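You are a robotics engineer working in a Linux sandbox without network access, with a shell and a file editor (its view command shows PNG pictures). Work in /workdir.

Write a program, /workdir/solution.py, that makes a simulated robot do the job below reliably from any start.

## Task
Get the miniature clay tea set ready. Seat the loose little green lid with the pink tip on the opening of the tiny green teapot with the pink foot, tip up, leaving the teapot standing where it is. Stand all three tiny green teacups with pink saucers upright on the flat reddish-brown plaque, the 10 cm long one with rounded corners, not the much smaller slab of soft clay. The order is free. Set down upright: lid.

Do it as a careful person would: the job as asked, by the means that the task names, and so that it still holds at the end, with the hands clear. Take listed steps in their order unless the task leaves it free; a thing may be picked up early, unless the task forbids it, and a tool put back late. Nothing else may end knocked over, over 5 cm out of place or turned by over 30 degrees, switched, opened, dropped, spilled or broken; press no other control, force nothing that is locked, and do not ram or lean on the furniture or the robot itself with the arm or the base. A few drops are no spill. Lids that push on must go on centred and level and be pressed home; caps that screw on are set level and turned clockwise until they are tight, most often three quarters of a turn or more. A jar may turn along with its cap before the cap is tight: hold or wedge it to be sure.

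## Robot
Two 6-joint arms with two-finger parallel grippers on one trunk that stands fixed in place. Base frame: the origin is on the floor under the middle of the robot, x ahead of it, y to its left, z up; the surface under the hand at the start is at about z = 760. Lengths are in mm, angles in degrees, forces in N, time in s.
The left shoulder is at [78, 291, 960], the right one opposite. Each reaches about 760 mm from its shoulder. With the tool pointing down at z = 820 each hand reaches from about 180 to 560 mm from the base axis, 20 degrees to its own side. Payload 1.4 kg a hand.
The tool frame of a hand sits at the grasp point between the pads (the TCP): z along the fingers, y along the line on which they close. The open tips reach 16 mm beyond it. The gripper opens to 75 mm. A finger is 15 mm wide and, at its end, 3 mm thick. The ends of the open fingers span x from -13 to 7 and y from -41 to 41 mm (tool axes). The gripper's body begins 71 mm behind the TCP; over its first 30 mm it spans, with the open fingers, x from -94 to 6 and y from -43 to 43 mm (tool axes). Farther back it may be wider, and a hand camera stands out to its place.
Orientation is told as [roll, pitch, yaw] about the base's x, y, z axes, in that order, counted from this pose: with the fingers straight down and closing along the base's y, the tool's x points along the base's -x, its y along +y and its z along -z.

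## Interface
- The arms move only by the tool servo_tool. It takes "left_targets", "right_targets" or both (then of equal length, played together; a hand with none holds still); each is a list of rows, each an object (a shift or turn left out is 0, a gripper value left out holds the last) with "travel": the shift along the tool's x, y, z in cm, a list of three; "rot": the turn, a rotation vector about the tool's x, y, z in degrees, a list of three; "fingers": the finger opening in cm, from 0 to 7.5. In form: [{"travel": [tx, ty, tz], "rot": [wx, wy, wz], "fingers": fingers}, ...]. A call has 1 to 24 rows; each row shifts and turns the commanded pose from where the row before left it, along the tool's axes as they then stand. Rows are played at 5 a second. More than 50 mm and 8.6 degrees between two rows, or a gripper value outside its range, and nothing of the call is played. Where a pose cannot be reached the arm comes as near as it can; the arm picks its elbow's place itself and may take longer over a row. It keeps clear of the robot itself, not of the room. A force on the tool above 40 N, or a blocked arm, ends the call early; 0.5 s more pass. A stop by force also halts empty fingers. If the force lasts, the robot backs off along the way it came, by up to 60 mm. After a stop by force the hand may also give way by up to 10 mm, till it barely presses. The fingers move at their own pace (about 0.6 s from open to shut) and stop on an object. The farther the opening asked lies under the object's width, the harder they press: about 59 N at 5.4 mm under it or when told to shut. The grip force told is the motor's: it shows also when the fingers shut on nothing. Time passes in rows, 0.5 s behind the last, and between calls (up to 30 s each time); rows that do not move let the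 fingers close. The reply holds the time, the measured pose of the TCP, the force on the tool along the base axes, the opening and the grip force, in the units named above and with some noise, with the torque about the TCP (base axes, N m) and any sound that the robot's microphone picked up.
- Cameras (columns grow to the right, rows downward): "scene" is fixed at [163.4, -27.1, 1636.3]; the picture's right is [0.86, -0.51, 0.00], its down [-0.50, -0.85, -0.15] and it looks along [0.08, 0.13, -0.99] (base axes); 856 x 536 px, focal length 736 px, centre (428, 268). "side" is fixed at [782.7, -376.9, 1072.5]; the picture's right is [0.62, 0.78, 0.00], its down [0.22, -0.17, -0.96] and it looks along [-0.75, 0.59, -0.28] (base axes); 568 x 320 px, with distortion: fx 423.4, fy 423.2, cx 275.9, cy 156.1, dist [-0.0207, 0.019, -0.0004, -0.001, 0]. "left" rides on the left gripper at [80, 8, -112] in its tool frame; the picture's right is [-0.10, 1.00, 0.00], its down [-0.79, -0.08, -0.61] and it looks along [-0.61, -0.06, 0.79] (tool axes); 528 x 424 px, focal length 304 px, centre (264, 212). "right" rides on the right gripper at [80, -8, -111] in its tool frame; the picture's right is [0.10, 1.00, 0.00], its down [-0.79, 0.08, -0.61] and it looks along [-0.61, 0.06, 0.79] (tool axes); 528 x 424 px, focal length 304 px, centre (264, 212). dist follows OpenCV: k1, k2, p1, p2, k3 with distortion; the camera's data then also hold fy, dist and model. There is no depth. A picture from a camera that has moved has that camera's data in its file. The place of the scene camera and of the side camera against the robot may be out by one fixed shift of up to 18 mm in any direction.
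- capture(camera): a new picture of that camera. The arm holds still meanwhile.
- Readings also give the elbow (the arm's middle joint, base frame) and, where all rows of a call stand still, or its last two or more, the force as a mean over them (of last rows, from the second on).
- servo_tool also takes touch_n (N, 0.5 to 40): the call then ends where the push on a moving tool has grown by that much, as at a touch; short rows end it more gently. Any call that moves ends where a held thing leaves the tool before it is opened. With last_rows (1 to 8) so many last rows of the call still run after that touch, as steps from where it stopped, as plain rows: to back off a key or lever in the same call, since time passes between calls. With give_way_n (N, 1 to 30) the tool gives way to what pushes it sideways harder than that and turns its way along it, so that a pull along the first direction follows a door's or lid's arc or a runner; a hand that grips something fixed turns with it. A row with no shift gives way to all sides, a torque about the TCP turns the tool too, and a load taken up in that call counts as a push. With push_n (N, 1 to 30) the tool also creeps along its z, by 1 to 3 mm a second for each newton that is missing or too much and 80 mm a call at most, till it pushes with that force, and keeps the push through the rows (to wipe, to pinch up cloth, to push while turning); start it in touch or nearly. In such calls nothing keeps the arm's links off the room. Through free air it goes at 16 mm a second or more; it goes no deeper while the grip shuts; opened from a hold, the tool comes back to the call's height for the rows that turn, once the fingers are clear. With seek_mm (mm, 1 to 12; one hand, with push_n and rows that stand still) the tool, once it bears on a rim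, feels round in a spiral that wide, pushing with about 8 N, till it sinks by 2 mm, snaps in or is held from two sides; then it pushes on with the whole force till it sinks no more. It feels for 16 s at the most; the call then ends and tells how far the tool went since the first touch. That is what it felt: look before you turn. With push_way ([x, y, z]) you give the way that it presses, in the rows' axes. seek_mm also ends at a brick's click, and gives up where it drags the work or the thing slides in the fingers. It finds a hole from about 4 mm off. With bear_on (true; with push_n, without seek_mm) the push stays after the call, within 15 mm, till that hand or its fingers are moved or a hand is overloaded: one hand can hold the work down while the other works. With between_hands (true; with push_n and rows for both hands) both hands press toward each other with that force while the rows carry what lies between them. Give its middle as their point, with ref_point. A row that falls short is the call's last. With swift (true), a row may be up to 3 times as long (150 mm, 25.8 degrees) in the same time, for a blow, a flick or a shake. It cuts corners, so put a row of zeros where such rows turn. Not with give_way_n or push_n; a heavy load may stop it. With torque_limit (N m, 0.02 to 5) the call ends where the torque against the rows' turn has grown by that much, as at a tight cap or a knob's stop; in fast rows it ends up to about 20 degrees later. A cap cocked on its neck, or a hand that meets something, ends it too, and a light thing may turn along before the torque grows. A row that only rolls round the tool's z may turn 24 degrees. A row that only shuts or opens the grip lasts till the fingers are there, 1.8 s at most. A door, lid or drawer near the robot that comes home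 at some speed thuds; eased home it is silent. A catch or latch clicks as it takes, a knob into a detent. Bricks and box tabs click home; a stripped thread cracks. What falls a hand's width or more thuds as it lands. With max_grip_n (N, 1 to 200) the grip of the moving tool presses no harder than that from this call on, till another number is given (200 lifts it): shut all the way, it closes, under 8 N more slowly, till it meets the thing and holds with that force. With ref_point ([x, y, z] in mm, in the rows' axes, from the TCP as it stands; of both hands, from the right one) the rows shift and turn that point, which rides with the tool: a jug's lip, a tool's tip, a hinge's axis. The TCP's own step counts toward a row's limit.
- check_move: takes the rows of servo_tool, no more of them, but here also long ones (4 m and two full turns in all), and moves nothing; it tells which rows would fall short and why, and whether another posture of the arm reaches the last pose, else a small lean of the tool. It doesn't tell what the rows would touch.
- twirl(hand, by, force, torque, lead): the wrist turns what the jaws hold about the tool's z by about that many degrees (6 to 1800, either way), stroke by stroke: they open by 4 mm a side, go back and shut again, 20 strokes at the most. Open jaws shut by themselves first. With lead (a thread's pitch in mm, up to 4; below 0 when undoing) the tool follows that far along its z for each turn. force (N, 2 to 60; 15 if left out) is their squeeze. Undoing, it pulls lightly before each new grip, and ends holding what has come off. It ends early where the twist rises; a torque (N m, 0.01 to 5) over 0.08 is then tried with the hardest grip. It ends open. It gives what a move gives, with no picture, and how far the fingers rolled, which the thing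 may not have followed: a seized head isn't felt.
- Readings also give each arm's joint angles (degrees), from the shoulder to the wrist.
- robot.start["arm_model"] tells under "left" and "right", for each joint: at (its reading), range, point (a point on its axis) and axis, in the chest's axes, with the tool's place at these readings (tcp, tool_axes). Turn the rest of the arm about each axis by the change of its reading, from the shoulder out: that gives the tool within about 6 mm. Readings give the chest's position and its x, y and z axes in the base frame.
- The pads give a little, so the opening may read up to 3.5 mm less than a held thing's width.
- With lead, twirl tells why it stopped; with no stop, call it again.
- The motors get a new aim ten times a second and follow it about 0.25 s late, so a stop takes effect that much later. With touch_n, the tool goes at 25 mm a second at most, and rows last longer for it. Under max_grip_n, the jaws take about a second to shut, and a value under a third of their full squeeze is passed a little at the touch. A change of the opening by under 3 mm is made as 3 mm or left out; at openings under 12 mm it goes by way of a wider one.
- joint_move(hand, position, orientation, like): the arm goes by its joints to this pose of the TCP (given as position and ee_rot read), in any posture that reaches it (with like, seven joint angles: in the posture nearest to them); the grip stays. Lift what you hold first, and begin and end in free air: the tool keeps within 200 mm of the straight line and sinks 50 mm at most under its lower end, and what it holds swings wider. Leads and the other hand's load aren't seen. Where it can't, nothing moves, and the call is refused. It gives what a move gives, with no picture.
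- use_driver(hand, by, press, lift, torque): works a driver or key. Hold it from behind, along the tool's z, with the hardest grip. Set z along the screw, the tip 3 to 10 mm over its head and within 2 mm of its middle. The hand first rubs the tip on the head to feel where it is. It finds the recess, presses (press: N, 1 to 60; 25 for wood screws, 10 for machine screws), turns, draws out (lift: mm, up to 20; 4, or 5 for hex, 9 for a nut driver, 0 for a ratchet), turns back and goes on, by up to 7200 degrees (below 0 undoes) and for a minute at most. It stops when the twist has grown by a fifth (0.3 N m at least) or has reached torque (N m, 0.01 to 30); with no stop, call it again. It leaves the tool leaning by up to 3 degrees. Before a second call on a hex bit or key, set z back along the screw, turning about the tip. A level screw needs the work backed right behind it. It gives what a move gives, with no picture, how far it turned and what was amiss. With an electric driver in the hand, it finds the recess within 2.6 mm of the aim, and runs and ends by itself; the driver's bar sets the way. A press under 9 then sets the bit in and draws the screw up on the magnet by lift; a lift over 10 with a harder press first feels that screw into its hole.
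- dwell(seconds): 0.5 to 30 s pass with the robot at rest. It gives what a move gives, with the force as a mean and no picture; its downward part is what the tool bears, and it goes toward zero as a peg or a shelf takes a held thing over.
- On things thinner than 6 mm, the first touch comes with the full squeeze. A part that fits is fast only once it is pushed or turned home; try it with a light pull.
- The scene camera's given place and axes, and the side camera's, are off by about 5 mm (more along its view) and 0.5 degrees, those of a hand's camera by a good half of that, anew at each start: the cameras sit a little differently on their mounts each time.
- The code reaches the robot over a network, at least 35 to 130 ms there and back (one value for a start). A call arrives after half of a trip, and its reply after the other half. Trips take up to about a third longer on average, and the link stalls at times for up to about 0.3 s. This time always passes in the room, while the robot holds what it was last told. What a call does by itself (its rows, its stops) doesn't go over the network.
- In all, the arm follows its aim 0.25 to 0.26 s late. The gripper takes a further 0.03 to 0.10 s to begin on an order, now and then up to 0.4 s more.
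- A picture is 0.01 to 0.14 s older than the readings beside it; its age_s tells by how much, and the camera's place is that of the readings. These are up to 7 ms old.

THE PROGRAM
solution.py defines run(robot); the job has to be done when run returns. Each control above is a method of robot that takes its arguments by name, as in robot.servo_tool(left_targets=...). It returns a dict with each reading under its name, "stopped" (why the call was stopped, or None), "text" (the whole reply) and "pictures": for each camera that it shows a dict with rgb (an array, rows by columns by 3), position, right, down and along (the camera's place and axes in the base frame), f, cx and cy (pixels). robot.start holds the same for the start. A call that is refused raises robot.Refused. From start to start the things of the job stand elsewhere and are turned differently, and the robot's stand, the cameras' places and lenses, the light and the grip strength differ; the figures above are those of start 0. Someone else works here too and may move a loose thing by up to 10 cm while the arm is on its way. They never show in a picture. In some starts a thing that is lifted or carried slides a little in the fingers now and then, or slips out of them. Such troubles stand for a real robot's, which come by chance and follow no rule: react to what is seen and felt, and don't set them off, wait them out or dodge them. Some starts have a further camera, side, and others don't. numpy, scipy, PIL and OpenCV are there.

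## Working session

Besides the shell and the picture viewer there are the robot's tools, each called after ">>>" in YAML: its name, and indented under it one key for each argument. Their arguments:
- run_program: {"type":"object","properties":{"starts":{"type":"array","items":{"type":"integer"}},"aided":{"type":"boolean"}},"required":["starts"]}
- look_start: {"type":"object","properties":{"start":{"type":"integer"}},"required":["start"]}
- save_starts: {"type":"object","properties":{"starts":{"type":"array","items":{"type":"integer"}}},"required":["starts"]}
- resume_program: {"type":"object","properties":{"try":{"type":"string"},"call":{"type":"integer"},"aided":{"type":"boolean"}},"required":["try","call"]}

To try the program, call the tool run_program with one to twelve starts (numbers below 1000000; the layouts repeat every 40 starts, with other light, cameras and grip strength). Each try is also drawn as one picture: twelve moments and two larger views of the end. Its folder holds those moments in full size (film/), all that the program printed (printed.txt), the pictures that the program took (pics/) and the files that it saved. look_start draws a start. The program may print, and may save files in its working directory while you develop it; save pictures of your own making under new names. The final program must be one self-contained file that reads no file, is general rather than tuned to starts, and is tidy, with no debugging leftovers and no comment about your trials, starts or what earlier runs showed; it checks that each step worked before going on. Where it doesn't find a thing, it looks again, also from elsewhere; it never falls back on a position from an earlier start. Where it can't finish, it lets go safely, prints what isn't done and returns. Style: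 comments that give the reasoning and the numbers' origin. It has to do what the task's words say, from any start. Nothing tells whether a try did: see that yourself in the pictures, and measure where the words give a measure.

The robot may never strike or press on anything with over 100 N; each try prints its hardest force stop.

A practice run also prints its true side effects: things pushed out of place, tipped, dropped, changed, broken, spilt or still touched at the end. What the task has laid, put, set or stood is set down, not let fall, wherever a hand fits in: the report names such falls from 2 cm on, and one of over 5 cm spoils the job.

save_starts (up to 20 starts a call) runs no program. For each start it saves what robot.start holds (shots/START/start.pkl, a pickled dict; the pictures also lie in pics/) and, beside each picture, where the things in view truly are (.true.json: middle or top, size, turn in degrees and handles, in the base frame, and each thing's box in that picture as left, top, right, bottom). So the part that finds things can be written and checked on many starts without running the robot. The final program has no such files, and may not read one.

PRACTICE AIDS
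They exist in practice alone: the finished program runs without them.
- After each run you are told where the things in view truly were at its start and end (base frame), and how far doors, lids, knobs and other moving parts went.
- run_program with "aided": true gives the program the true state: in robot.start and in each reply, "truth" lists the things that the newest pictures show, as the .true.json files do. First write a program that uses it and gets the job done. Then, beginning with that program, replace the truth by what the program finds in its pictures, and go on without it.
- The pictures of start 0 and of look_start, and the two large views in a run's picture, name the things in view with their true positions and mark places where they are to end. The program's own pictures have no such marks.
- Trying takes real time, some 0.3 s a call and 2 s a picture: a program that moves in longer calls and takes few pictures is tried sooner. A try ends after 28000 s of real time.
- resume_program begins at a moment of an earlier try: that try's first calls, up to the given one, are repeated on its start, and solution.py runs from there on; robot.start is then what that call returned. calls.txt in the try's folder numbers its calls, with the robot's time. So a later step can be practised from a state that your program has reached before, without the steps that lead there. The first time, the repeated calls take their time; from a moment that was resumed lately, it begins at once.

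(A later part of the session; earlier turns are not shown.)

```bash
cd /workdir; cat src/40_arm.py
```

```text
# ---------------------------------------------------------------------------------------------------
# One arm
# ---------------------------------------------------------------------------------------------------

# The gripper in the tool frame, after the robot's description; for the fingers, y counts from the pad.
# A finger is a wedge: straight on the camera's side, and widening at about 45 degrees on the other.
TIP = np.array([1.2, 0.0, 16.0])  # the middle between the fingers' ends: "the tip" below
FINGER_TIP = np.array([(x, y, z) for x, z, thick in ((6.5, 16, 2.7), (-4.2, 16, 2.7), (6.5, -4, 6.3), (-22.5, -4, 6.3))
                       for y in (0, thick)])
FINGER_ROOT = np.r_[FINGER_TIP[4:], [(6.5, 0, -71), (6.5, 38, -71), (-94, 0, -71), (-94, 38, -71)]]
GRIPPER_BODY = np.array([(x, y, z) for x in (-94, 8) for y in (-45, 45) for z in (-69, -100)])
CAMERA_BOX = np.array([(x, y, z) for x in (60, 100) for y in (-25, 25) for z in (-92, -130)])
PEDESTAL = (175, 897)  # x and z up to which the robot keeps the hand's camera away from its own stand

CRUISE = TABLE + 125  # the empty hand travels here, well above the clay figures
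SHARES = np.arange(1, 12) / 12  # where along a way it is checked
DETOURS = np.r_[np.zeros((1, 3)), circle(0, 35, 8), circle(0, 70, 8)]


class Arm:
    """Moves one arm and takes its pictures.  It keeps three poses apart: the commanded one (aim), the one
    that is read (tcp, read_axes), and the tool's true axes, which differ from those read by lean."""

    def __init__(self, robot, name):
        self.robot, self.name = robot, name
        self.note(robot.start)
        self.aim, self.aim_axes = self.tcp.copy(), self.read_axes.copy()

        model, chest = robot.start['arm_model'][name], np.array(robot.start['chest position'])
        used = [k for k, (low, high) in enumerate(model['range']) if high > low]  # six of the seven joints move
        self.at, self.limits = np.array(model['at'])[used], np.array(model['range'])[used]
        self.pivots, self.joint_axes = np.array(model['point'])[used] + chest, unit(np.array(model['axis'])[used])
        self.shoulder, self.model_axes = self.pivots[0], np.array(model['tool_axes']).T
        point, axis = self.pivots[4], self.joint_axes[4]
        self.model_wrist = point + axis * ((self.pivots[5] - point) @ axis)  # where the last two axes meet
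        self.wrist = self.model_axes.T @ (self.model_wrist - model['tcp'] - chest)

        picture = robot.start['pictures'][name]
        self.camera_axes = camera_axes(picture) @ self.read_axes
        self.camera_told = self.read_axes.T @ (picture['position'] - self.tcp)
        self.camera, self.lean, self.calibrated = self.camera_told, np.zeros(3), False

        self.views = deque(maxlen=50)  # of free space; each arm has its own, as their errors differ
        self.goal, self.blocked = (self.tip, self.axes), []

    def note(self, reply):
        self.tcp = np.array(reply[self.name + '_position'], float)
        self.read_axes = tool_axes(*reply[self.name + '_ee_rot'])
        self.width, self.time = reply[self.name + '_width'], reply['time_s']

    def heading(self, tcp, axes):
        """The turn of the arm's plane about the vertical.  Sag and friction turn with it."""
        return turn([0, 0, self.bearing(tcp + axes @ self.wrist)])

    def bearing(self, point):
        return direction(point - self.shoulder)

    def error(self, tcp, axes):
        """The turn from the tool's axes as read to the true ones."""
        return turn(self.heading(tcp, axes) @ self.lean)

    @property
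    def axes(self):
        return self.error(self.tcp, self.read_axes) @ self.read_axes

    @property
    def tip(self):
        return self.tcp + self.axes @ TIP

    @property
    def floor(self):
        """Height of the fingertips' lowest corner."""
        corners = np.array([(x, y * (self.width / 2 + 1), 0) for x in (-5.3, 5.3) for y in (-1, 1)])
        return (self.tip + corners @ self.axes.T)[:, 2].min()

    # Reach

    def joints(self, tip, axes):
        """Joint angles for a pose, or None where the arm is too short.  The first joint turns the arm's
        plane, the next three pitch in it, and the last two roll and spin the tool."""
        a, p = self.joint_axes, self.pivots
        wrist = tip + axes @ (self.wrist - TIP)
        base = angle_about(a[0], self.model_wrist - p[0], wrist - p[0])
        back = turn(-base * a[0])
        wrist, axes = p[0] + back @ (wrist - p[0]), back @ axes
        pitch = angle_about(a[1], self.model_wrist - p[3], axes[:, 2])
        reach = wrist - turn(pitch * a[1]) @ (self.model_wrist - p[3]) - p[1]
        upper, fore = p[2] - p[1], p[3] - p[2]
        cosine = (reach @ reach - upper @ upper - fore @ fore) / (2 * np.linalg.norm(upper) * np.linalg.norm(fore))
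        if abs(cosine) > 1:
            return None
        elbow = np.degrees(np.arccos(cosine)) - angle_about(a[1], upper, fore)
        shoulder = angle_about(a[1], upper + turn(elbow * a[1]) @ fore, reach)
        axes = turn(-pitch * a[1]) @ axes
        roll = angle_about(a[4], self.model_axes[:, 2], axes[:, 2])
        spin = angle_about(a[5], self.model_axes[:, 0], turn(-roll * a[4]) @ axes[:, 0])
        return self.at + [base, shoulder, elbow, pitch - shoulder - elbow, roll, spin]

    def strain(self, tip, axes):
        """Infinite for a pose that is out of reach or within 4 degrees of a joint's stop.  Otherwise it
        grows as the elbow straightens, since a stretched arm sags more and follows small steps worse."""
        camera = tip + (CAMERA_BOX - TIP) @ axes.T
        if ((camera[:, 0] < PEDESTAL[0]) & (camera[:, 2] < PEDESTAL[1])).any():
            return np.inf
        angles = self.joints(tip, self.error(tip - axes @ TIP, axes).T @ axes)
        if angles is None or ((angles < self.limits[:, 0] + 4) | (angles > self.limits[:, 1] - 4)).any():
            return np.inf
        return (max(0, 72 - angles[2]) / 12) ** 2

    def reaches(self, tip, axes):
        return self.strain(tip, axes) < np.inf

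    def outwards(self, point, lean):
        """The turn that points the fingers away from the shoulder by lean degrees."""
        return turn(-lean * turn([0, 0, self.bearing(point)])[:, 1])

    def easy_pose(self, point, offset=np.zeros(3), yaw=0.0):
        """Tip and axes at an offset from a point, swung about that point as far as it eases the arm's
        reach, so that the camera still looks at it; or None."""
        poses = {lean: (point + self.outwards(point, lean) @ offset, self.outwards(point, lean) @ tool_axes(0, 0, yaw))
                 for lean in range(-12, 40, 3)}
        cost, lean = min((self.strain(*pose) + (lean / 8) ** 2, lean) for lean, pose in poses.items())
        return poses[lean] if cost < np.inf else None

    def over(self, tip, axes, z):
        """The easy pose at height z over a pose."""
        return self.easy_pose(np.r_[tip[:2], z], yaw=yaw_of(axes)) or (tip + 30 * UP, axes)

    # Commands

    def rows_to(self, aim, aim_axes, step):
        """Rows of at most step mm and 7 degrees (the limit is 8.6) from the commanded pose to another.  The
        robot keeps 0.1 mm and 0.1 degrees of a row, so each is rounded here and the next makes up for it."""
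        start, start_axes = self.aim, self.aim_axes
        spin = turn_of(start_axes.T @ aim_axes)
        count = max(1, int(np.ceil(max(np.linalg.norm(aim - start) / step, np.linalg.norm(spin) / 7))))
        rows = []
        for share in np.arange(1, count + 1) / count:
            travel = np.round(self.aim_axes.T @ (start + share * (aim - start) - self.aim) / 10, 2)
            rot = np.round(turn_of(self.aim_axes.T @ start_axes @ turn(share * spin)), 1)
            self.aim, self.aim_axes = self.aim + self.aim_axes @ travel * 10, self.aim_axes @ turn(rot)
            rows.append({'travel': travel.tolist(), 'rot': rot.tolist()})
        return rows

    def play(self, rows, **options):
        """Plays rows, 24 a call.  Sag and a touch together stay under 20 mm, so 28 mm mean a blocked arm."""
        for k in range(0, len(rows), 24):
            reply = self.robot.servo_tool(**{self.name + '_targets': rows[k:k + 24]}, **options)
            self.note(reply)
            if reply['stopped'] or 'out of reach' in reply['text'] or np.linalg.norm(self.tcp - self.aim) > 28:
                dbg('STOP', reply['stopped'], self.tcp - self.aim)  # dev
                self.aim, self.aim_axes = self.tcp.copy(), self.read_axes.copy()
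                self.halt(reply['stopped'] or 'the arm fell short')

    def halt(self, reason):
        """Gives up a step because the arm cannot go on, and notes its goal so that it is not planned again."""
        self.blocked.append(self.goal)
        raise Setback(reason)

    def send(self, aim, aim_axes, step=25.0, fingers=None, rest=0, **options):
        """Commands a pose and an opening (mm), and then rests for so many rows."""
        rows = self.rows_to(aim, aim_axes, step) + [{} for _ in range(rest)]
        if fingers is not None:
            rows[0]['fingers'] = fingers / 10
        self.play(rows, **options)

    def nudge(self, shift, step=2.5, **options):
        self.send(self.aim + shift, self.aim_axes, step, **options)

    def grip(self, width, **options):
        self.send(self.aim, self.aim_axes, fingers=width, rest=3, **options)

    def relax(self):
        """Takes the pull off the joints, or they would creep while the fingers move."""
        self.send(self.tcp, self.read_axes, rest=1)

    # Long moves

    def go(self, tip, axes, step, crowding=lambda way: 0, **options):
        """Goes to a pose: straight, or with a shift and a lean on the way where that keeps the hand within
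        reach or away from things.  A pose at the edge of reach weighs as much as 50 mm of detour."""
        def poses(shift, lean):
            return [(start + share * (tip - start) + bulge * shift,
                     self.outwards(tip, bulge * lean) @ start_axes @ turn(share * spin))
                    for share, bulge in zip(SHARES, 1 - abs(2 * SHARES - 1))]

        def cost(detour):
            way = poses(*detour)
            beyond = sum(min(self.strain(*pose), 40) // 16 for pose in way)
            return 5 * beyond + crowding(way) + np.linalg.norm(detour[0]) / 10 + abs(detour[1]) / 10

        if abs(yaw_of(axes) - yaw_of(self.axes)) > 165:  # the shorter way round would pass the wrist's stop
            self.go(*self.over(self.tip, tool_axes(0, 0, (yaw_of(axes) + yaw_of(self.axes)) / 2), self.tip[2]), step)
        start, start_axes, self.goal = self.tip, self.axes, (tip, axes)
        spin = turn_of(start_axes.T @ axes)
        shifts = DETOURS if apart(start, tip) > 40 else DETOURS[:1]
        legs, detours = [self.goal], [(shift, lean) for shift in shifts for lean in (0, 18, 36, -18)]
        if cost(detours[0]) > 3:
            shift, lean = min(detours, key=cost)
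            if shift.any() or lean:
                dbg('detour', shift, lean, cost(detours[0]), cost((shift, lean)))  # dev
                legs.insert(0, poses(shift, lean)[len(SHARES) // 2])
        for leg_tip, leg_axes in legs:
            tcp = leg_tip - leg_axes @ TIP
            self.send(tcp, self.error(tcp, leg_axes).T @ leg_axes, step, **options)

    def fly(self, tip, axes, **options):
        """Goes to a pose; to a distant one by way of the cruising height."""
        if apart(tip, self.tip) > 30:
            for pose in ((self.tip, self.axes), (tip, axes)):
                if pose[0][2] < CRUISE - 30:
                    self.go(*self.over(*pose, CRUISE), 35, **options)
        self.go(tip, axes, 35 if tip[2] > CRUISE - 30 else 20, rest=1, **options)

    def park(self):
        """Goes up and out to its own side, clear of the other arm and of the scene camera's view."""
        home = np.array([330, 360 * np.sign(self.shoulder[1]), TABLE + 200])
        if apart(self.tip, home) > 30:
            self.fly(*self.easy_pose(home))

    # Fine moves

    @property
    def trail(self):
        """Where friction leaves the tool after a stroke through free air, from its command: about 1 mm off
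        sideways, and above it by 0.8 degrees at the shoulder."""
        return self.heading(self.tcp, self.read_axes) @ [1.0, 1.2, 0.0135 * apart(self.tcp, self.shoulder)]

    def aim_for(self, tip):
        """The command at which a stroke through free air leaves the tip at that point."""
        return self.tcp + tip - self.tip - self.trail

    def stroke(self, end, aim_axes, height):
        """Comes down to the commanded point end from that much above it.  A swing to one side at the top
        first frees all joints, so that they always stick the same way.  Returns how far above the command
        the tool has stayed."""
        top = end + height * UP
        rows = self.rows_to(np.r_[self.aim[:2], top[2]], self.aim_axes, 40)
        for point, pace in ((top + self.heading(self.tcp, self.read_axes) @ [-9, 7, 0], 8), (top, 3), (end, 2.5)):
            rows += self.rows_to(point, aim_axes, pace)
        self.play(rows)
        return self.tcp[2] - self.aim[2]

    def press(self, free_lag, step):
        """Steps down until the tool is held up: it no longer follows, and it is two steps farther behind
        its command than in free air.  The joints are so soft that this is a push of a few newtons."""
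        free_lag = np.clip(free_lag, self.trail[2] - 1.5, self.trail[2] + 1.5)
        for _ in range(10):
            before = self.tcp[2]
            self.nudge(-step * UP)
            if self.tcp[2] - self.aim[2] > free_lag + 2 * step and before - self.tcp[2] < step / 4:
                dbg('press', _, free_lag, self.tcp[2] - self.aim[2])  # dev
                return
        raise Setback('there is nothing to touch')

    def touch(self, tip):
        """Goes down until the tool is held up, which is expected with the tip at that point.  Heights are
        read to within about 7 mm, so a stop much higher up is the hand meeting something else."""
        self.press(self.stroke(self.aim_for(tip + 5 * UP), self.aim_axes, 15), 2.5)
        self.relax()
        dbg('touch', self.tip[2] - tip[2])  # dev
        if self.tip[2] > tip[2] + 18:
            self.halt('the hand is held up too early')

    # Pictures

    def capture(self):
        """A new picture.  The camera's place in it also tells the newest pose."""
        picture = self.robot.capture(camera=self.name)['pictures'][self.name]
        self.read_axes = camera_axes(picture).T @ self.camera_axes
        self.tcp = picture['position'] - self.read_axes @ self.camera_told
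        return picture

    def view_of(self, picture):
        """A picture just taken as a view, with what the gripper hides marked."""
        tcp, axes = self.tcp, self.axes
        view = View(picture, tcp + axes @ self.camera, self.camera_axes @ axes.T)
        for side in (1, -1):
            for piece in (FINGER_TIP, FINGER_ROOT):
                view.cover(tcp + ((piece + [0, self.width / 2, 0]) * [1, side, 1]) @ axes.T, view.hidden)
        view.cover(tcp + GRIPPER_BODY @ axes.T, view.hidden)
        return view

    def look(self):
        return self.view_of(self.capture())
```

```bash
cd /workdir; cat src/50_job.py
```

```text
# ---------------------------------------------------------------------------------------------------
# The job
# ---------------------------------------------------------------------------------------------------

MIDDLE = np.array([400, 0, TABLE])  # of the table that the arms reach
HOVER = np.array([15.0, 0.0, 110.0])  # the tip from a point that is looked at: it then shows above the fingers
# From the cruising height a picture covers about 400 by 200 mm, so the first grid overlaps well, and the
# second adds the edges of the reach and other angles.
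FIRST_STATIONS = [(x, y) for y in (-150, 150) for x in (260, 370, 480)]
MORE_STATIONS = [(x, y) for y in (-320, -10, 10, 320) for x in (230, 320, 420, 530)]

GAP = 24.0  # the opening for the lid: 6 mm to spare on both sides
SQUEEZE = 20  # N: holds a piece of a few grams against a push on the teapot's rim, and is a third of the full grip
EMPTY = 0.8  # an opening under this means that the fingers have shut on nothing
PATIENCE = 1800  # s after which no further step is begun: five times what the job takes

# Places on the plaque, about its middle: two zigzags with 30 mm between neighbours, which leaves room for
# the open fingers, and 14 mm or more between a saucer and the edge.
SPOTS = np.array([(-28, 9, 0), (0, -9, 0), (28, 9, 0), (-28, -12, 0), (0, 12, 0), (28, -12, 0)], float)

# Points from the tip, in the tool's axes.  HAND fills the open fingers and the gripper's front, with some
# margin; NEAR is the fingers' last 20 mm, open and shut, and the start of the camera's line of sight.
HAND = np.array([(x, side * (GAP / 2 + thick), 16 - back)
                 for back, thick in ((10, 8), (25, 12), (40, 18), (55, 26), (70, 34), (87, 36))
                 for side in (-1, 0, 1) for x in np.linspace(9, -8 - 1.05 * back, 2 + back // 25)]) - TIP
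NEAR = np.array([(x, y, -back) for back in (0, 10, 20) for x in (5.3, -5.3 - 0.9 * back) for y in (-16, -6, 6, 16)]
                + [(0.53 * far, 0, -0.85 * far) for far in (12, 20, 28, 36)])

# Poses to choose from.  A lean points the fingers away from the camera's side, which lengthens the reach.
LEANS = (-8, -4, 0, 4, 8, 12, 16, 20, 25, 30)
MOST_LEAN = 32  # the gripper's body is then still 20 mm above the table
YAWS = np.arange(-105, 106, 7.5)

LIDS, CUPS = ('lid', 'fallen lid'), ('cup', 'fallen cup')
# What a hand holds: its foot and axes in the tool's axes, and the foot and tool axes at which it was taken.
Load = namedtuple('Load', 'kind foot axes origin')


class Job:
    def __init__(self, robot):
        self.robot = robot
        self.arms = [Arm(robot, 'left'), Arm(robot, 'right')]
        self.arm = self.arms[0]  # the one at work; the other is parked
        self.leads = []  # where pieces were last seen; each is looked at again before it is used
        self.plaque = self.load = self.lid_tip = self.trouble = None
        self.handled = []  # (kind, point) where a piece was gripped or has left the hand
        self.first_scene, self.strays = View(robot.start['pictures']['scene']), []

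    def take(self, arm):
        """Makes this the arm at work, with the other one out of its way."""
        if arm is not self.arm:
            self.arm.park()
            self.arm = arm
        if not arm.calibrated and self.plaque:
            self.calibrate()

    def calibrate(self):
        """Finds the camera's place from the fingertips, and the tool's true lean from the plaque, which lies
        level.  The second, nearer picture corrects what the first has left."""
        arm = self.arm
        arm.calibrated = True
        for height in (110, 80):
            arm.fly(*arm.easy_pose(self.plaque.foot, np.array([20, 0, height])) or (arm.tip, arm.axes), fingers=75)
            picture = arm.capture()
            camera = fit_mount(picture, arm.camera_axes, arm.camera_told, arm.width)
            if camera is not None:
                arm.camera = camera
            view = arm.view_of(picture)
            plaque = find_plaque(view, self.plaque.foot, 150)
            if plaque:
                self.plaque, tilt = plaque, plaque_tilt(view, *plaque)
                if tilt is not None:
                    arm.lean = arm.lean - arm.heading(arm.tcp, arm.read_axes).T @ tilt
        dbg('calibrated', arm.name, arm.lean, camera, tilt if plaque else 'no plaque')  # dev

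    # Looking

    def note_view(self):
        """Takes a picture from a safe height, and notes all that it shows."""
        view = self.arm.look()
        centre, half = view.at_height(view.centre - (0, 60), TABLE), 220  # the part above the fingers
        view.plaque = find_plaque(view, centre, half)
        for thing in find_things(view, centre, half):
            if thing.kind == 'cup' and self.is_placed(view, thing.foot):
                thing = Thing('placed cup', thing.score, level(view, thing.foot, CUP_RIM, TABLE + PLAQUE_TOP))
            view.things.append(thing)
        view.things += self.fallen_things(view, centre, half)
        self.leads = view.things + [lead for lead in self.leads
                                    if all(apart(lead.foot, thing.foot) > 15 for thing in view.things)]
        self.plaque = view.plaque or self.plaque
        self.arm.views.append(view.free_space())
        return view

    @staticmethod
    def is_placed(view, foot):
        """Whether a cup has its whole saucer (radius 8) on the plaque; where the plaque shows only in part,
        whether there is red round the cup."""
        if view.plaque:
            return over_plaque(level(view, foot, CUP_RIM, TABLE + PLAQUE_TOP), view.plaque, 9)
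        return np.median(view.values('is red', circle(foot + 5 * UP, 13))) > RED

    def fallen_things(self, view, centre, half):
        """Toppled pieces look much like other bits of clay, so only those count that lie where one has been
        handled, or where the scene camera, good to about 30 mm, has seen something new.  They rank below
        upright pieces, and lower still if they lie far off or on a spot that was never seen bare."""
        things = []
        for kind in sorted({kind for kind, _ in self.handled}):
            for thing in find_fallen(without_pot(view, view.things), kind, centre, half):
                away = min(apart(thing.foot, point) for other, point in self.handled if other == kind)
                new = any(apart(thing.foot, stray) < 45 for stray in self.strays)
                if (away < 20 or new) and all(apart(thing.foot, other.foot) > 12 for other in view.things):
                    was_bare = away < 20 or self.crowding(circle(thing.foot, 4)) < 18
                    things.append(thing._replace(score=0.8 * thing.score - away / 300 - 0.5 * (not was_bare)))
        return things

    def scene(self):
        """The scene camera's view, with both hands out of the way."""
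        for arm in self.arms:
            arm.park()
        return View(self.robot.capture(camera='scene')['pictures']['scene'])

    def look_for_strays(self):
        """Notes where the piece that was handled last may have rolled to, as weak leads."""
        kind, point = self.handled[-1]
        self.strays = [spot for spot in new_spots(self.first_scene, self.scene()) if apart(spot, point) < 300]
        dbg('strays', np.array(self.strays)[..., :2].round().tolist())  # dev
        self.leads += [Thing('fallen ' + kind, -0.2 - apart(spot, point) / 300, spot) for spot in self.strays + [point]]

    def visit(self, station):
        self.take(self.arms[int(station[1] < 0)])
        pose = self.arm.easy_pose(np.r_[station, CRUISE + 10])
        if pose:
            self.arm.fly(*pose, fingers=75)
            self.note_view()

    def survey(self):
        """Only the plaque is large enough for the scene camera; the pieces need the hands' cameras."""
        self.first_scene = self.scene()
        self.plaque = find_plaque(self.first_scene, MIDDLE, 350)
        for station in FIRST_STATIONS:
            self.visit(station)

    def search(self, found, near):
        """Looks from one station after the other, the nearest first, until found() gives something."""
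        for station in sorted(FIRST_STATIONS + MORE_STATIONS, key=lambda s: np.hypot(*(near[:2] - s))):
            if found():
                break
            self.visit(station)
        return found()

    def observe(self, point):
        """Looks down at a point; with the arm at work, unless the point is far to its side or from it."""
        def trouble(arm):
            return abs(arm.bearing(point)) > 75, apart(point, arm.shoulder) > 610, arm is not self.arm

        point = np.r_[point[:2], TABLE]
        for arm in sorted(self.arms, key=trouble):
            if arm.easy_pose(point, HOVER):
                self.take(arm)
                arm.fly(*arm.easy_pose(point, HOVER) or (arm.tip, arm.axes))
                return self.note_view()
        raise Setback('the place is out of reach')

    def lead_on(self, kinds, near=MIDDLE):
        """The likeliest place of a thing of these kinds."""
        leads = self.search(lambda: [lead for lead in self.leads if lead.kind in kinds], near)
        if not leads:
            raise Setback('no %s is to be seen' % kinds[0])
        return max(leads, key=lambda lead: lead.score)

    def locate(self, *kinds):
        """Brings a hand over a thing of these kinds.  Returns the view and the thing.  A lead is used up by
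        looking at it; 35 mm cover the difference between the two arms' readings."""
        lead = self.lead_on(kinds)
        for _ in range(8):
            self.drop_leads(kinds, lead.foot)
            view = self.observe(lead.foot)
            near = [thing for thing in view.things if thing.kind in kinds and apart(thing.foot, lead.foot) < 35]
            if near:
                return view, max(near, key=lambda thing: thing.score - apart(thing.foot, lead.foot) / 50)
            lead = self.lead_on(kinds, lead.foot)
        raise Setback('no %s is where it seemed to be' % kinds[0])

    def drop_leads(self, kinds, point):
        self.leads = [lead for lead in self.leads if lead.kind not in kinds or apart(lead.foot, point) > 25]

    def look_at_plaque(self):
        """A view from over the plaque."""
        near = self.plaque.foot if self.plaque else MIDDLE
        for _ in range(2):
            if not self.search(lambda: self.plaque, near):
                break
            view = self.observe(self.plaque.foot)
            self.plaque = view.plaque
            if view.plaque:
                return view
        raise Setback('the plaque is not to be seen')

    def close_look(self, kind, foot, within):
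        """A new view, and the foot of the piece in it.  Someone may have moved the piece meanwhile."""
        view = self.arm.look()
        near = [thing.foot for thing in find_things(view, foot, within) if thing.kind == kind]
        if not near:
            raise Setback('the %s is no longer there' % kind)
        return view, min(near, key=lambda other: apart(other, foot))

    # Planning.  Costs are scaled so that 1 is a slight drawback: a wrist turned by 60 degrees, three
    # points of the hand in space that was not seen free, a change of arms.

    def crowding(self, points):
        """How many of these points no picture has shown to be free.  No clay thing stands 100 mm high."""
        points = points[points[:, 2] < TABLE + 100]
        for view in self.arm.views:
            free = view.values('bare', points) > 0
            if view.plaque:
                free |= over_plaque(view.at_height(view.project(points), TABLE + PLAQUE_TOP), view.plaque, 0)
            points = points[~free]
        return len(points)

    def pose_cost(self, arm, tip, lean, yaw, care=0.3):
        """What speaks against working in a pose: a straight elbow, a twisted wrist, no room to lift the
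        hand for a stroke, having been blocked there, and things in the hand's way, weighed by care."""
        axes, yaw = tool_axes(0, -lean, yaw), (yaw + 180) % 360 - 180
        cost = arm.strain(tip, axes) + ((yaw - arm.bearing(tip)) / 60) ** 2
        if cost == np.inf or abs(yaw) > 130 or not arm.reaches(tip + 35 * UP, axes):
            return np.inf
        for point, pose in arm.blocked:
            cost += 40 * (apart(tip, point) < 30 and np.linalg.norm(turn_of(axes.T @ pose)) < 20)
        return cost + (care and care * self.crowding(tip + HAND @ axes.T))

    def choose_arm(self, source, target):
        """The arm that does a transfer with more ease, and without reaching far across the trunk."""
        def cost(arm):
            def at(tip, lean):
                return min(self.pose_cost(arm, tip, lean, yaw, care=0) for yaw in YAWS[::4])

            ends = min(at(source, lean) + at(target, lean) + ((lean - 4) / 7) ** 2 for lean in LEANS)
            return ends + sum((arm.bearing(tip) / 70) ** 4 for tip in (source, target)) + (arm is not self.arm)

        return min(self.arms, key=cost)

    def plan(self, source, target, usual_lean, grip_cost=lambda yaw: 0.0):
        """The tool's axes at both ends of a transfer.  The lean is the same at both, so that the piece stays
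        upright; a small one is best, since the fingers' ends then lie nearly flat on the table."""
        options = []
        for lean in LEANS:
            a, first = min((self.pose_cost(self.arm, source, lean, yaw) + grip_cost(yaw), yaw) for yaw in YAWS)
            b, second = min((self.pose_cost(self.arm, target, lean, yaw), yaw) for yaw in YAWS)
            options.append((a + b + ((lean - 4) / usual_lean) ** 2, lean, first, second))
        cost, lean, first, second = min(options)
        dbg('plan', self.arm.name, cost, lean, first, second)  # dev
        if cost == np.inf:
            raise Setback('the transfer is out of reach')
        return tool_axes(0, -lean, first), tool_axes(0, -lean, second)

    # Gripping and carrying

    def feel_floor(self, spot):
        """Height of the surface at a bare spot, felt with shut fingers."""
        arm = self.arm
        arm.nudge(spot + 28 * UP - arm.tip, step=8)
        arm.touch(spot)
        floor = arm.floor
        dbg('floor', floor - spot[2])  # dev
        arm.nudge(34 * UP, step=8)
        return floor

    def straddle(self, find, foot, heights, shift=np.zeros(3)):
        """Sets the open fingertips on both sides of a piece whose floor is known.  find(view, foot) finds it
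        anew; heights are the least, the wanted and the greatest height of the fingers' ends at its axis.
        Sideways 2.5 mm are enough: the pads are 11 mm wide, and they centre the piece as they shut."""
        def height(tip):
            return (tip - foot) @ arm.axes[:, 2] / arm.axes[2, 2]

        def in_place():
            dbg('straddle', count, arm.tip - foot - shift, height(arm.tip))  # dev
            return apart(arm.tip, foot + shift) < 2.5 and least < height(arm.tip) < greatest

        arm = self.arm
        least, wanted, greatest = heights
        end, aim_axes = arm.aim_for(foot + shift + (wanted - height(foot + shift)) * UP), arm.aim_axes
< truncated lines 284-431 >
..., 0.25, fixed_range=True) + SEAT * UP
        dbg('sits', np.linalg.norm(tip_offset(view, foot)) / view.scale(foot))  # dev
        return np.linalg.norm(tip_offset(view, foot)) / view.scale(foot) < 1.9

    def move_lid(self, pot):
        arm = self.choose_arm(self.lead_on(LIDS).foot + 3 * UP, pot + 25 * UP)
        if arm is not self.arm:  # this arm reads the teapot's place differently
            self.take(arm)
            pot = self.locate('pot')[1].foot
        view, lid = self.locate(*LIDS)
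        if lid.kind != 'lid':
            return self.set_upright('lid', lid.foot, view.things)
        pick, place = self.plan(lid.foot + 3 * UP, pot + 25 * UP, 5)
        self.pick_lid(lid.foot, pick)
        self.seat_lid(pot, place)

    def pick_lid(self, foot, axes):
        """Grips the lid by its flange.  The fingers have to end below the flange's widest point at 4.6 mm, or
        they ride up on it, and above the plug at 2.5 mm, or they would stand on the teapot's rim."""
        def find(view, foot):
            return level(view, fit_round(view, LID, foot), FLANGE, foot[2])

        arm = self.arm
        self.handled.append(('lid', foot))
        arm.fly(foot + 42 * UP, axes, fingers=GAP)
        foot = self.close_fit(foot, 25)
        arm.nudge(foot + 22 * UP - arm.tip, step=5)
        foot = self.close_fit(foot, 12)
        arm.touch(foot + UP)  # the open fingers feel the table on both sides of the lid
        view = arm.look()
        foot = find(view, level(view, foot, FLANGE, arm.floor))
        view, foot = self.straddle(find, foot, (2.5, 3.2, 3.6))

        # Shut fingers hide most of the lid's outline, so from here on it is followed by its tip.
        self.lid_tip = tip_offset(view, foot)
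        self.shut_on('lid', foot, 10.2, 11.8)  # 11.7 mm less the pads' give; the upper disc has 8.9
        view = arm.look()
        uv = view.project(foot + LID_TIP * UP) + tip_offset(view, foot) - self.lid_tip
        foot = view.at_height(uv, foot[2] + LID_TIP) - LID_TIP * UP
        self.load = self.load._replace(foot=arm.axes.T @ (foot - arm.tip))

    def close_fit(self, foot, within):
        """The foot of the lid under the hand, with its distance taken from its size."""
        view, foot = self.close_look('lid', foot, within)
        return fit_round(view, LID, foot)

    def look_past_lid(self):
        """A view in which the lid in the hand is marked as hiding what is behind it.  A lid that has slid by
        more than its play would go in askew, and is put back."""
        self.check_hold()
        view, axes = self.arm.look(), self.arm.axes @ self.load.axes
        slide = (tip_offset(view, self.held, axes[:, 2]) - self.lid_tip) / view.scale(self.held)
        dbg('slide', slide, self.arm.width)  # dev
        if np.linalg.norm(slide) > 1.2:
            raise Setback('the lid has slid in the fingers')
        view.cover(self.held + LID_BODY @ axes.T, view.hidden)
        return view

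    def seat_lid(self, pot, axes):
        """Lowers the plug into the mouth with light strokes.  It lets go only when the plug is in."""
        arm = self.arm
        ahead, across, mouth = unit(-axes[:, 0] * [1, 1, 0]), axes[:, 1], MOUTH_HEIGHT * UP

        # Held a little past the teapot, the lid leaves the whole mouth in view.  The teapot may have been
        # moved by up to 100 mm meanwhile.
        for _ in range(3):
            self.carry(pot + mouth + 10 * ahead + 17 * UP, axes)
            view = self.look_past_lid()
            pots = [thing.foot for thing in find_things(view, pot, 130) if thing.kind == 'pot']
            if not pots:
                raise Setback('the teapot is no longer there')
            shift, pot = apart(pot, pots[0]), pots[0]
            if shift < 15:
                break

        # A first stroke ends in the air.  It shows how the arm trails here, and gives a close picture in
        # which the mouth's middle is tied to the outline that will stay in view.
        pot = fit_round(view, POT, pot)
        end, aim_axes = pot + mouth + 8 * ahead + 3 * UP + arm.tcp - self.held, arm.aim_axes
        free_lag = arm.stroke(end, aim_axes, 18)
        view = self.look_past_lid()
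        pot = fit_round(view, MOUTH, fit_round(view, POT, pot), fixed_range=True, search=0)
        shape = imprint(view, POT, pot)

        # The camera looks at a slant, so 1 mm of error in the rim's height puts the mouth 0.6 mm off.  The
        # plug is therefore first set on the rim, 2.7 mm to the side, where the picture is sure.  After that
        # each stroke aims where the mouth most likely is: within 0.6 mm of where it shows, but not where
        # the plug has already stood on the rim.
        goal, rim_felt = 2.7 * across, False
        end = end + pot + mouth + goal - self.held - 2.5 * UP
        grid = np.c_[np.mgrid[-2:2.01:0.1, -2:2.01:0.1].reshape(2, -1).T, np.zeros(41 * 41)]
        belief = np.exp(-(grid ** 2).sum(1) / (2 * 0.6 ** 2))
        for count in range(16):
            arm.stroke(end, aim_axes, 24)
            arm.press(free_lag, 1.5)
            view = self.look_past_lid()
            seen = fit_round(view, shape, pot, fixed_range=True)
            resting = level(view, seen, MOUTH_HEIGHT, self.held[2] - MOUTH_HEIGHT)
            if not rim_felt and abs((self.held - resting) @ across) > 1.2 and apart(self.held, resting) < 6:
                dbg('lip', resting[2] - pot[2])  # dev
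                rim_felt, end, pot = True, end + (resting - pot) * UP, resting
            pot = level(view, seen, MOUTH_HEIGHT, pot[2])
            offset = self.held - pot - mouth
            dbg('stroke', count, goal[:2], offset, pot)  # dev
            if rim_felt and apart(offset, np.zeros(3)) < 1.8 and offset[2] < -0.6:  # a touch repeats to 0.2 mm
                dbg('pushed', offset[2], self.load.foot)  # dev
                arm.relax()
                return self.let_go()
            belief *= 1 - 0.7 * np.exp(-((grid - offset)[:, :2] ** 2).sum(1) / (2 * 0.4 ** 2))
            miss = (goal - offset) * [1, 1, 0]
            aim = grid[belief.argmax()] if rim_felt else goal
            end, goal = end + aim - goal + (0.7 if count < 2 else 0.5) * miss, aim
        raise Setback('the lid does not go in')

    def free_lid(self, pot):
        """Takes a lid that sits askew off the teapot, with the fingers just above the rim's top at 23 mm,
        and sets it on the table."""
        def find(view, foot):
            return level(view, fit_round(view, CLOSED_POT, foot, 0.2, fixed_range=True), MOUTH_HEIGHT, foot[2])

        arm = self.arm
        axes = self.plan(pot + 25 * UP, pot + 25 * UP, 5)[0]
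        arm.fly(pot + 70 * UP, axes, fingers=0)
        view, pot = self.close_look('pot', pot, 25)
        spot = bare_spot(view, 'plain', PLAIN, pot, 32)
        spot[2] = self.feel_floor(spot)
        pot = level(view, pot, MOUTH_HEIGHT, spot[2])
        arm.nudge(pot + 50 * UP - arm.tip, step=8, fingers=GAP, rest=1)
        view, pot = self.close_look('pot', pot, 15)
        _, pot = self.straddle(find, find(view, pot), (23.2, 24.2, 25.0))
        self.shut_on('lid', pot + MOUTH_HEIGHT * UP, 6, 13)  # any wider, and it would be the teapot's rim
        self.load = self.load._replace(origin=(spot, axes))
        self.carry(spot + 38 * UP, axes)
        self.set_down(spot)
        self.look_for_strays()

    # Toppled pieces

    def set_upright(self, kind, foot, things):
        """Turns a toppled piece towards upright, by as much as the hand can lean to both sides, and sets it
        on the bare table.  From a tilt of under 45 degrees it settles on its base; from more, it comes to
        rest in the next attitude, and is taken again."""
        def compare(view, foot, axes, reach):
            return match(without_pot(view, find_things(view, foot, 45)), body, foot, axes, reach)

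        def find(view, foot, reach=5):
            scores, feet = compare(view, foot, [axis], reach)
            dbg('match', scores[0], feet[0] - foot)  # dev
            if scores[0] < 0.15:
                raise Setback('the toppled %s has moved' % kind)
            return feet[0]

        arm, body = self.arm, BODIES[kind]
        self.handled.append((kind, foot))
        # The wrist leans farthest to both sides about 330 mm from the shoulder.
        easy = foot + np.clip(330 - apart(foot, arm.shoulder), -100, 70) * turn([0, 0, arm.bearing(foot)])[:, 0]
        arm.fly(*arm.easy_pose(easy, HOVER) or (arm.tip, arm.axes))
        spot = bare_spot(self.note_view(), 'plain', PLAIN, easy, 30)
        self.drop_leads(['fallen ' + kind], foot)

        # One picture may fit two attitudes; three from different sides do not.
        axes, scores = attitudes(body, 10), 0
        for yaw in (-70, 0, 70):
            pose = arm.easy_pose(foot, 55 * UP, np.clip(arm.bearing(foot) + yaw, -100, 100))
            if pose:
                arm.fly(*pose, fingers=body.width + 13)
                view = arm.look()
                arm.views.append(view.free_space())
                scores = scores + compare(view, foot, axes, 14)[0]
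        axis = axes[np.argmax(scores)]
        height = max(resting_height(body, axis), FLANGE)
        pots = [thing.foot for thing in things if thing.kind == 'pot']
        pick, place = self.plan_turn(foot + height * UP, axis, spot + 6 * UP, pots)

        arm.fly(foot + 45 * UP, pick)
        foot = find(arm.look(), foot, 22)
        arm.nudge(foot + 27 * UP - arm.tip, step=5)
        foot = find(arm.look(), foot, 12)
        arm.touch(foot + 7 * UP)
        view = arm.look()
        foot = find(view, level(view, foot, 6, arm.floor), 8)
        # The fingers reach 2 mm past the widest disc's middle, so that it lies well on the pads.
        _, foot = self.straddle(find, foot, (height - 5, height - 2.2, height - 1.2), 2.5 * pick[:, 2] * [1, 1, 0])
        self.shut_on(kind, foot + height * UP, 0.55 * body.width, body.width + 4)
        self.carry(spot + 38 * UP, place)  # high enough to pass over the teapot
        self.set_down(spot + 7 * UP)
        self.look_for_strays()

    def plan_turn(self, centre, axis, spot, pots):
        """The tool's axes for gripping a toppled piece across its widest disc, and for setting it down turned
        towards upright.  Where no such grip is to be had, the piece is only moved to that spot.  A leaning
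        hand lies low, so things in its way count ten times as much as otherwise."""
        @lru_cache(None)
        def at_spot(lean, yaw):
            return self.pose_cost(self.arm, spot, lean, yaw, care=3)

        def in_pot(axes):
            points = centre + NEAR @ axes.T
            return sum(apart(point, pot) < 11 and point[2] < TABLE + 24 for pot in pots for point in points)

        # A grip is (yaw, lean at the start, lean at the end, direction of the piece's axis from the yaw).
        tilt, azimuth = np.degrees(np.arccos(axis[2])), round(direction(axis))
        grips = [(yaw, lean, lean, azimuth - yaw) for yaw in YAWS[::2] for lean in LEANS[1::2]]
        for sign, twist in ((-1, 0), (1, 180)):
            grips += [(yaw, sign * lean, sign * max(lean - tilt, -MOST_LEAN), twist)
                      for yaw in ([azimuth - twist] if tilt < 170 else YAWS[::2]) for lean in (MOST_LEAN, 27, 18, 9, 0)]
        options = []
        for start, first, second, twist in grips:
            cost = self.pose_cost(self.arm, centre, first, start, care=3) + 20 * in_pot(tool_axes(0, -first, start))
            # Each degree of turn gains a half; large leans and a grip askew to the disc lose a little.
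            cost += (first ** 2 + second ** 2) / 400 - abs(first - second) / 2 + 2 * np.sign(first - second)
            cost += 8 * np.sin(np.radians(twist)) ** 2 * np.sin(np.radians(tilt))
            for end in YAWS if cost < np.inf else YAWS[:1]:
                next_turn = min(9, at_spot(-MOST_LEAN, end + twist), at_spot(MOST_LEAN, end + twist + 180)) / 2
                options.append((cost + at_spot(second, end) + next_turn, first, start, second, end))
        cost, first, start, second, end = min(options)
        dbg('turn', tilt, azimuth, cost, first, start, second, end)  # dev
        if cost > 30:  # a mere move through free space costs under 20
            raise Setback('the toppled piece lies out of reach, or among other things')
        return tool_axes(0, -first, start), tool_axes(0, -second, end)

    # Keeping at it

    def recover(self):
        """Puts back what the hand still holds, lifts the hand clear and looks where things have got to."""
        arm = self.arm
        arm.relax()
        if self.load and arm.width > EMPTY:
            foot, axes = self.load.origin
            self.carry(foot + 34 * UP, axes)
            self.set_down(foot)
        self.forget_load()
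        if arm.tip[2] < TABLE + 60:
            arm.go(*arm.over(arm.tip, arm.axes, arm.tip[2] + 50), 8, fingers=max(arm.width, GAP))
        if self.handled:
            self.look_for_strays()

    def unload(self):
        """Sets the load down on whatever is right under the hand."""
        if self.load:
            self.set_down(np.r_[self.held[:2], TABLE + 10])

    def attempt(self, step):
        """Takes a step and gives its result.  After a setback it puts the hand in order and gives False.
        A picture in which a fit breaks down is a setback like any other."""
        for action in (step, self.recover, self.recover, self.unload):
            try:
                result = action()
                return result if action is step else False
            except (Setback, self.robot.Refused, ValueError, cv2.error) as setback:
                dbg('SETBACK', setback)  # dev
                if action is step:
                    self.trouble = str(setback)
        return False

    def persist(self, next_step, most):
        """Looks what is left of a task and does that, in up to so many steps.  Returns None once nothing is
        left, otherwise the last trouble."""
        self.trouble = 'the steps had no effect'
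        for taken in range(most + 1):
            step = self.attempt(next_step)
            if step is None:
                return None
            if taken == most or max(arm.time for arm in self.arms) > PATIENCE:
                return self.trouble
            if step:
                self.attempt(step)


def run(robot):
    job = Job(robot)
    job.attempt(job.survey)
    # A toppled piece takes up to three more steps.  The second round checks that all still holds at the end.
    for _ in range(2):
        troubles = {'the lid is not seated on the teapot': job.persist(job.lid_left, 7),
                    'not all three cups stand on the plaque': job.persist(job.cups_left, 12)}
    for arm in job.arms:
        job.attempt(arm.park)
    undone = ['%s (%s)' % item for item in troubles.items() if item[1]]
    print('Not done: %s.' % '; '.join(undone) if undone else 'Done: the lid is seated and the cups are on the plaque.')
```

```bash
cd /workdir; sed -n 280,435p src/50_job.py
```

```text
        arm = self.arm
        least, wanted, greatest = heights
        end, aim_axes = arm.aim_for(foot + shift + (wanted - height(foot + shift)) * UP), arm.aim_axes
        for count in range(10):
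            if arm.stroke(end, aim_axes, 22) > arm.trail[2] + 10:
                arm.halt('something is in the way of the fingers')
            above = height(arm.tip) - wanted
            for _ in range(6):  # going on downwards needs no new stroke, as no joint has to turn back
                if height(arm.tip) > greatest and apart(arm.tip, foot + shift) < 3:
                    arm.nudge(-0.7 * UP)
            arm.relax()
            if count % 3 == 0 or in_place():
                view = arm.look()
                foot = find(view, foot)
                if in_place():
                    return view, foot
            # Strokes scatter by some tenths of a mm; a falling gain keeps that from building up.
            end = end + max(0.4, 0.9 / (1 + count / 2)) * np.r_[(foot + shift - arm.tip)[:2], -above]
        raise Setback('the fingers do not get into place')

    def shut_on(self, kind, foot, least, most):
        """Shuts the fingers; the opening tells whether they hold the piece where they should."""
        arm = self.arm
        arm.grip(0, max_grip_n=SQUEEZE)
        dbg('shut', arm.width, arm.tip - foot)  # dev
        if not least < arm.width < most:
            arm.grip(20)
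            raise Setback('the fingers do not get hold of the %s' % kind)
        self.load = Load(kind, arm.axes.T @ (foot - arm.tip), arm.axes.T, (foot, arm.axes))

    @property
    def held(self):
        """The foot of the piece in the hand."""
        return self.arm.tip + self.arm.axes @ self.load.foot

    def check_hold(self):
        if self.arm.width < EMPTY:
            raise Setback('the %s has slipped out' % self.load.kind)

    def carry(self, foot, axes):
        """Carries the load until its foot is at that point.  It is kept under 45 mm, so that a slip does no
        harm, and therefore goes round taller things."""
        def crowding(way):
            return self.crowding(np.concatenate([point + circle(-4 * UP, 14, 6) for point, _ in way]))

        arm = self.arm
        tip = foot - axes @ self.load.foot
        if not arm.reaches(tip, axes):
            raise Setback('the place is out of reach')
        arm.nudge((foot[2] + 5 - self.held[2]) * UP, step=8)  # friction takes 5 mm off a lift
        self.check_hold()
        arm.go(tip, axes, 15, crowding, rest=1)
        self.check_hold()

    def set_down(self, foot):
        self.arm.touch(self.arm.tip + foot - self.held)
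        self.let_go()

    def let_go(self):
        """Opens just wide enough to clear a saucer, and lifts the hand."""
        self.arm.grip(max(self.arm.width + 10, 16))
        self.forget_load()
        self.arm.nudge(36 * UP, step=6)

    def forget_load(self):
        """Notes where the load has left the hand, in case it has toppled there."""
        if self.load:
            self.handled.append((self.load.kind, self.held))
        self.load = None

    # The cups

    def cups_left(self):
        """The next step for the cups, or None if three stand on the plaque."""
        placed = [thing.foot for thing in self.look_at_plaque().things if thing.kind == 'placed cup']
        dbg('placed', len(placed))  # dev
        return None if len(placed) >= 3 else lambda: self.move_cup(placed)

    def move_cup(self, placed):
        centre, yaw = self.plaque
        spots = centre + SPOTS @ turn([0, 0, yaw]).T + PLAQUE_TOP * UP
        spot = max(spots, key=lambda spot: min([30] + [apart(spot, foot) for foot in placed]))
        arm = self.choose_arm(self.lead_on(CUPS).foot + 8 * UP, spot + 6 * UP)
        if arm is not self.arm:  # this arm reads the plaque's place differently
            self.take(arm)
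            spot = spot + self.look_at_plaque().plaque.foot - centre
        view, cup = self.locate(*CUPS)
        if cup.kind != 'cup':
            return self.set_upright('cup', cup.foot, view.things)

        # The pads should miss the handle.  Beside the tray's wall, which is as high as a cup, the fingers
        # have to shut along the wall, best with their straight side to it.
        handle = handle_direction(view, cup.foot)
        normal, gap = nearest_wall(view, cup.foot)
        beside, inside = 0 < gap < 20, -19 < gap <= 0

        def grip_cost(yaw):
            ahead, across, _ = normal @ turn([0, 0, yaw])
            on_handle = np.sin(np.radians(yaw - handle)) ** 4
            return 5 * on_handle + (100 * beside + 2 * inside) * across ** 2 - beside * ahead

        pick, place = self.plan(cup.foot + 8 * UP, spot + 6 * UP, 8, grip_cost)
        dbg('cup', cup.foot, handle, normal, gap)  # dev
        handle_between = abs(turn([0, 0, handle])[:, 0] @ pick[:, 1]) > 0.6
        self.pick_cup(cup.foot, pick, 26 if handle_between else 20, 2 * beside * normal, gap <= 0)
        self.leads = [lead for lead in self.leads if apart(lead.foot, cup.foot) > 20]

        # The hand stops just past the spot, where the cup does not hide it, and looks: the plaque may have
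        # been moved, and the readings shift with the posture.
        self.carry(spot + 26 * UP - 14 * unit(place[:, 0] * [1, 1, 0]), place)
        spot = bare_spot(self.arm.look(), 'is red', RED, spot, 15)
        dbg('spot', spot - self.held)  # dev
        self.carry(spot + 20 * UP, place)
        self.set_down(spot)

    def pick_cup(self, foot, axes, gap, shift, on_tray):
        """Grips a cup by its wall, which lies between the saucer's top at 2.8 mm and the rim at 8.4 mm."""
        def find(view, foot):
            foot = next((thing.foot for thing in find_things(view, foot, 8) if thing.kind == 'cup'), foot)
            return level(view, fit_round(view, CUP, foot, 0.2, fixed_range=True, search=3), CUP_RIM, foot[2])

        arm = self.arm
        self.handled.append(('cup', foot))
        arm.fly(foot + 55 * UP, axes, fingers=0)
        view, foot = self.close_look('cup', foot + 4 * on_tray * UP, 25)  # the tray's floor is 4 mm thick
        # The floor is felt a little way off, where the fingers cannot land on the saucer or the handle.
        spot = bare_spot(view, 'wood', 0.6, foot, 19) if on_tray else bare_spot(view, 'plain', PLAIN, foot, 25)
        foot = level(view, foot, CUP_RIM, self.feel_floor(spot))
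        arm.nudge(foot + 30 * UP - arm.tip, step=8, fingers=gap, rest=1)
        view, foot = self.close_look('cup', foot, 15)
        _, foot = self.straddle(find, find(view, foot), (4.0, 5.8, 7.2), shift)
        self.shut_on('cup', foot, 6, 17)  # the wall is 9.6 mm wide, with the handle 16

    # The lid

    def lid_left(self):
        """The next step for the lid, or None if it is seated.  An open mouth is under half as bright as the table."""
        lead = self.lead_on(['pot'])
        self.take(min(self.arms, key=lambda arm: apart(lead.foot, arm.shoulder)))
        view, pot = self.locate('pot')
        if np.median(view.values('dark', circle(pot.foot + MOUTH_HEIGHT * UP, 2))) > -70:
            return lambda: self.move_lid(pot.foot)
        return None if self.lid_sits(pot.foot) else lambda: self.free_lid(pot.foot)

    def lid_sits(self, pot):
        """Whether the lid's tip stands over the middle of the teapot, seen from close by.  Play and lumps
        make up to 1.5 mm; with the plug caught on the rim the tip is 3 mm or more off."""
        arm = self.arm
        arm.fly(*arm.easy_pose(pot, 70 * UP, arm.bearing(pot)) or (arm.tip, arm.axes))
        view, pot = self.close_look('pot', pot, 30)
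        foot = fit_round(view, CLOSED_POT, pot, 0.25, fixed_range=True) + SEAT * UP
        dbg('sits', np.linalg.norm(tip_offset(view, foot)) / view.scale(foot))  # dev
        return np.linalg.norm(tip_offset(view, foot)) / view.scale(foot) < 1.9

    def move_lid(self, pot):
```

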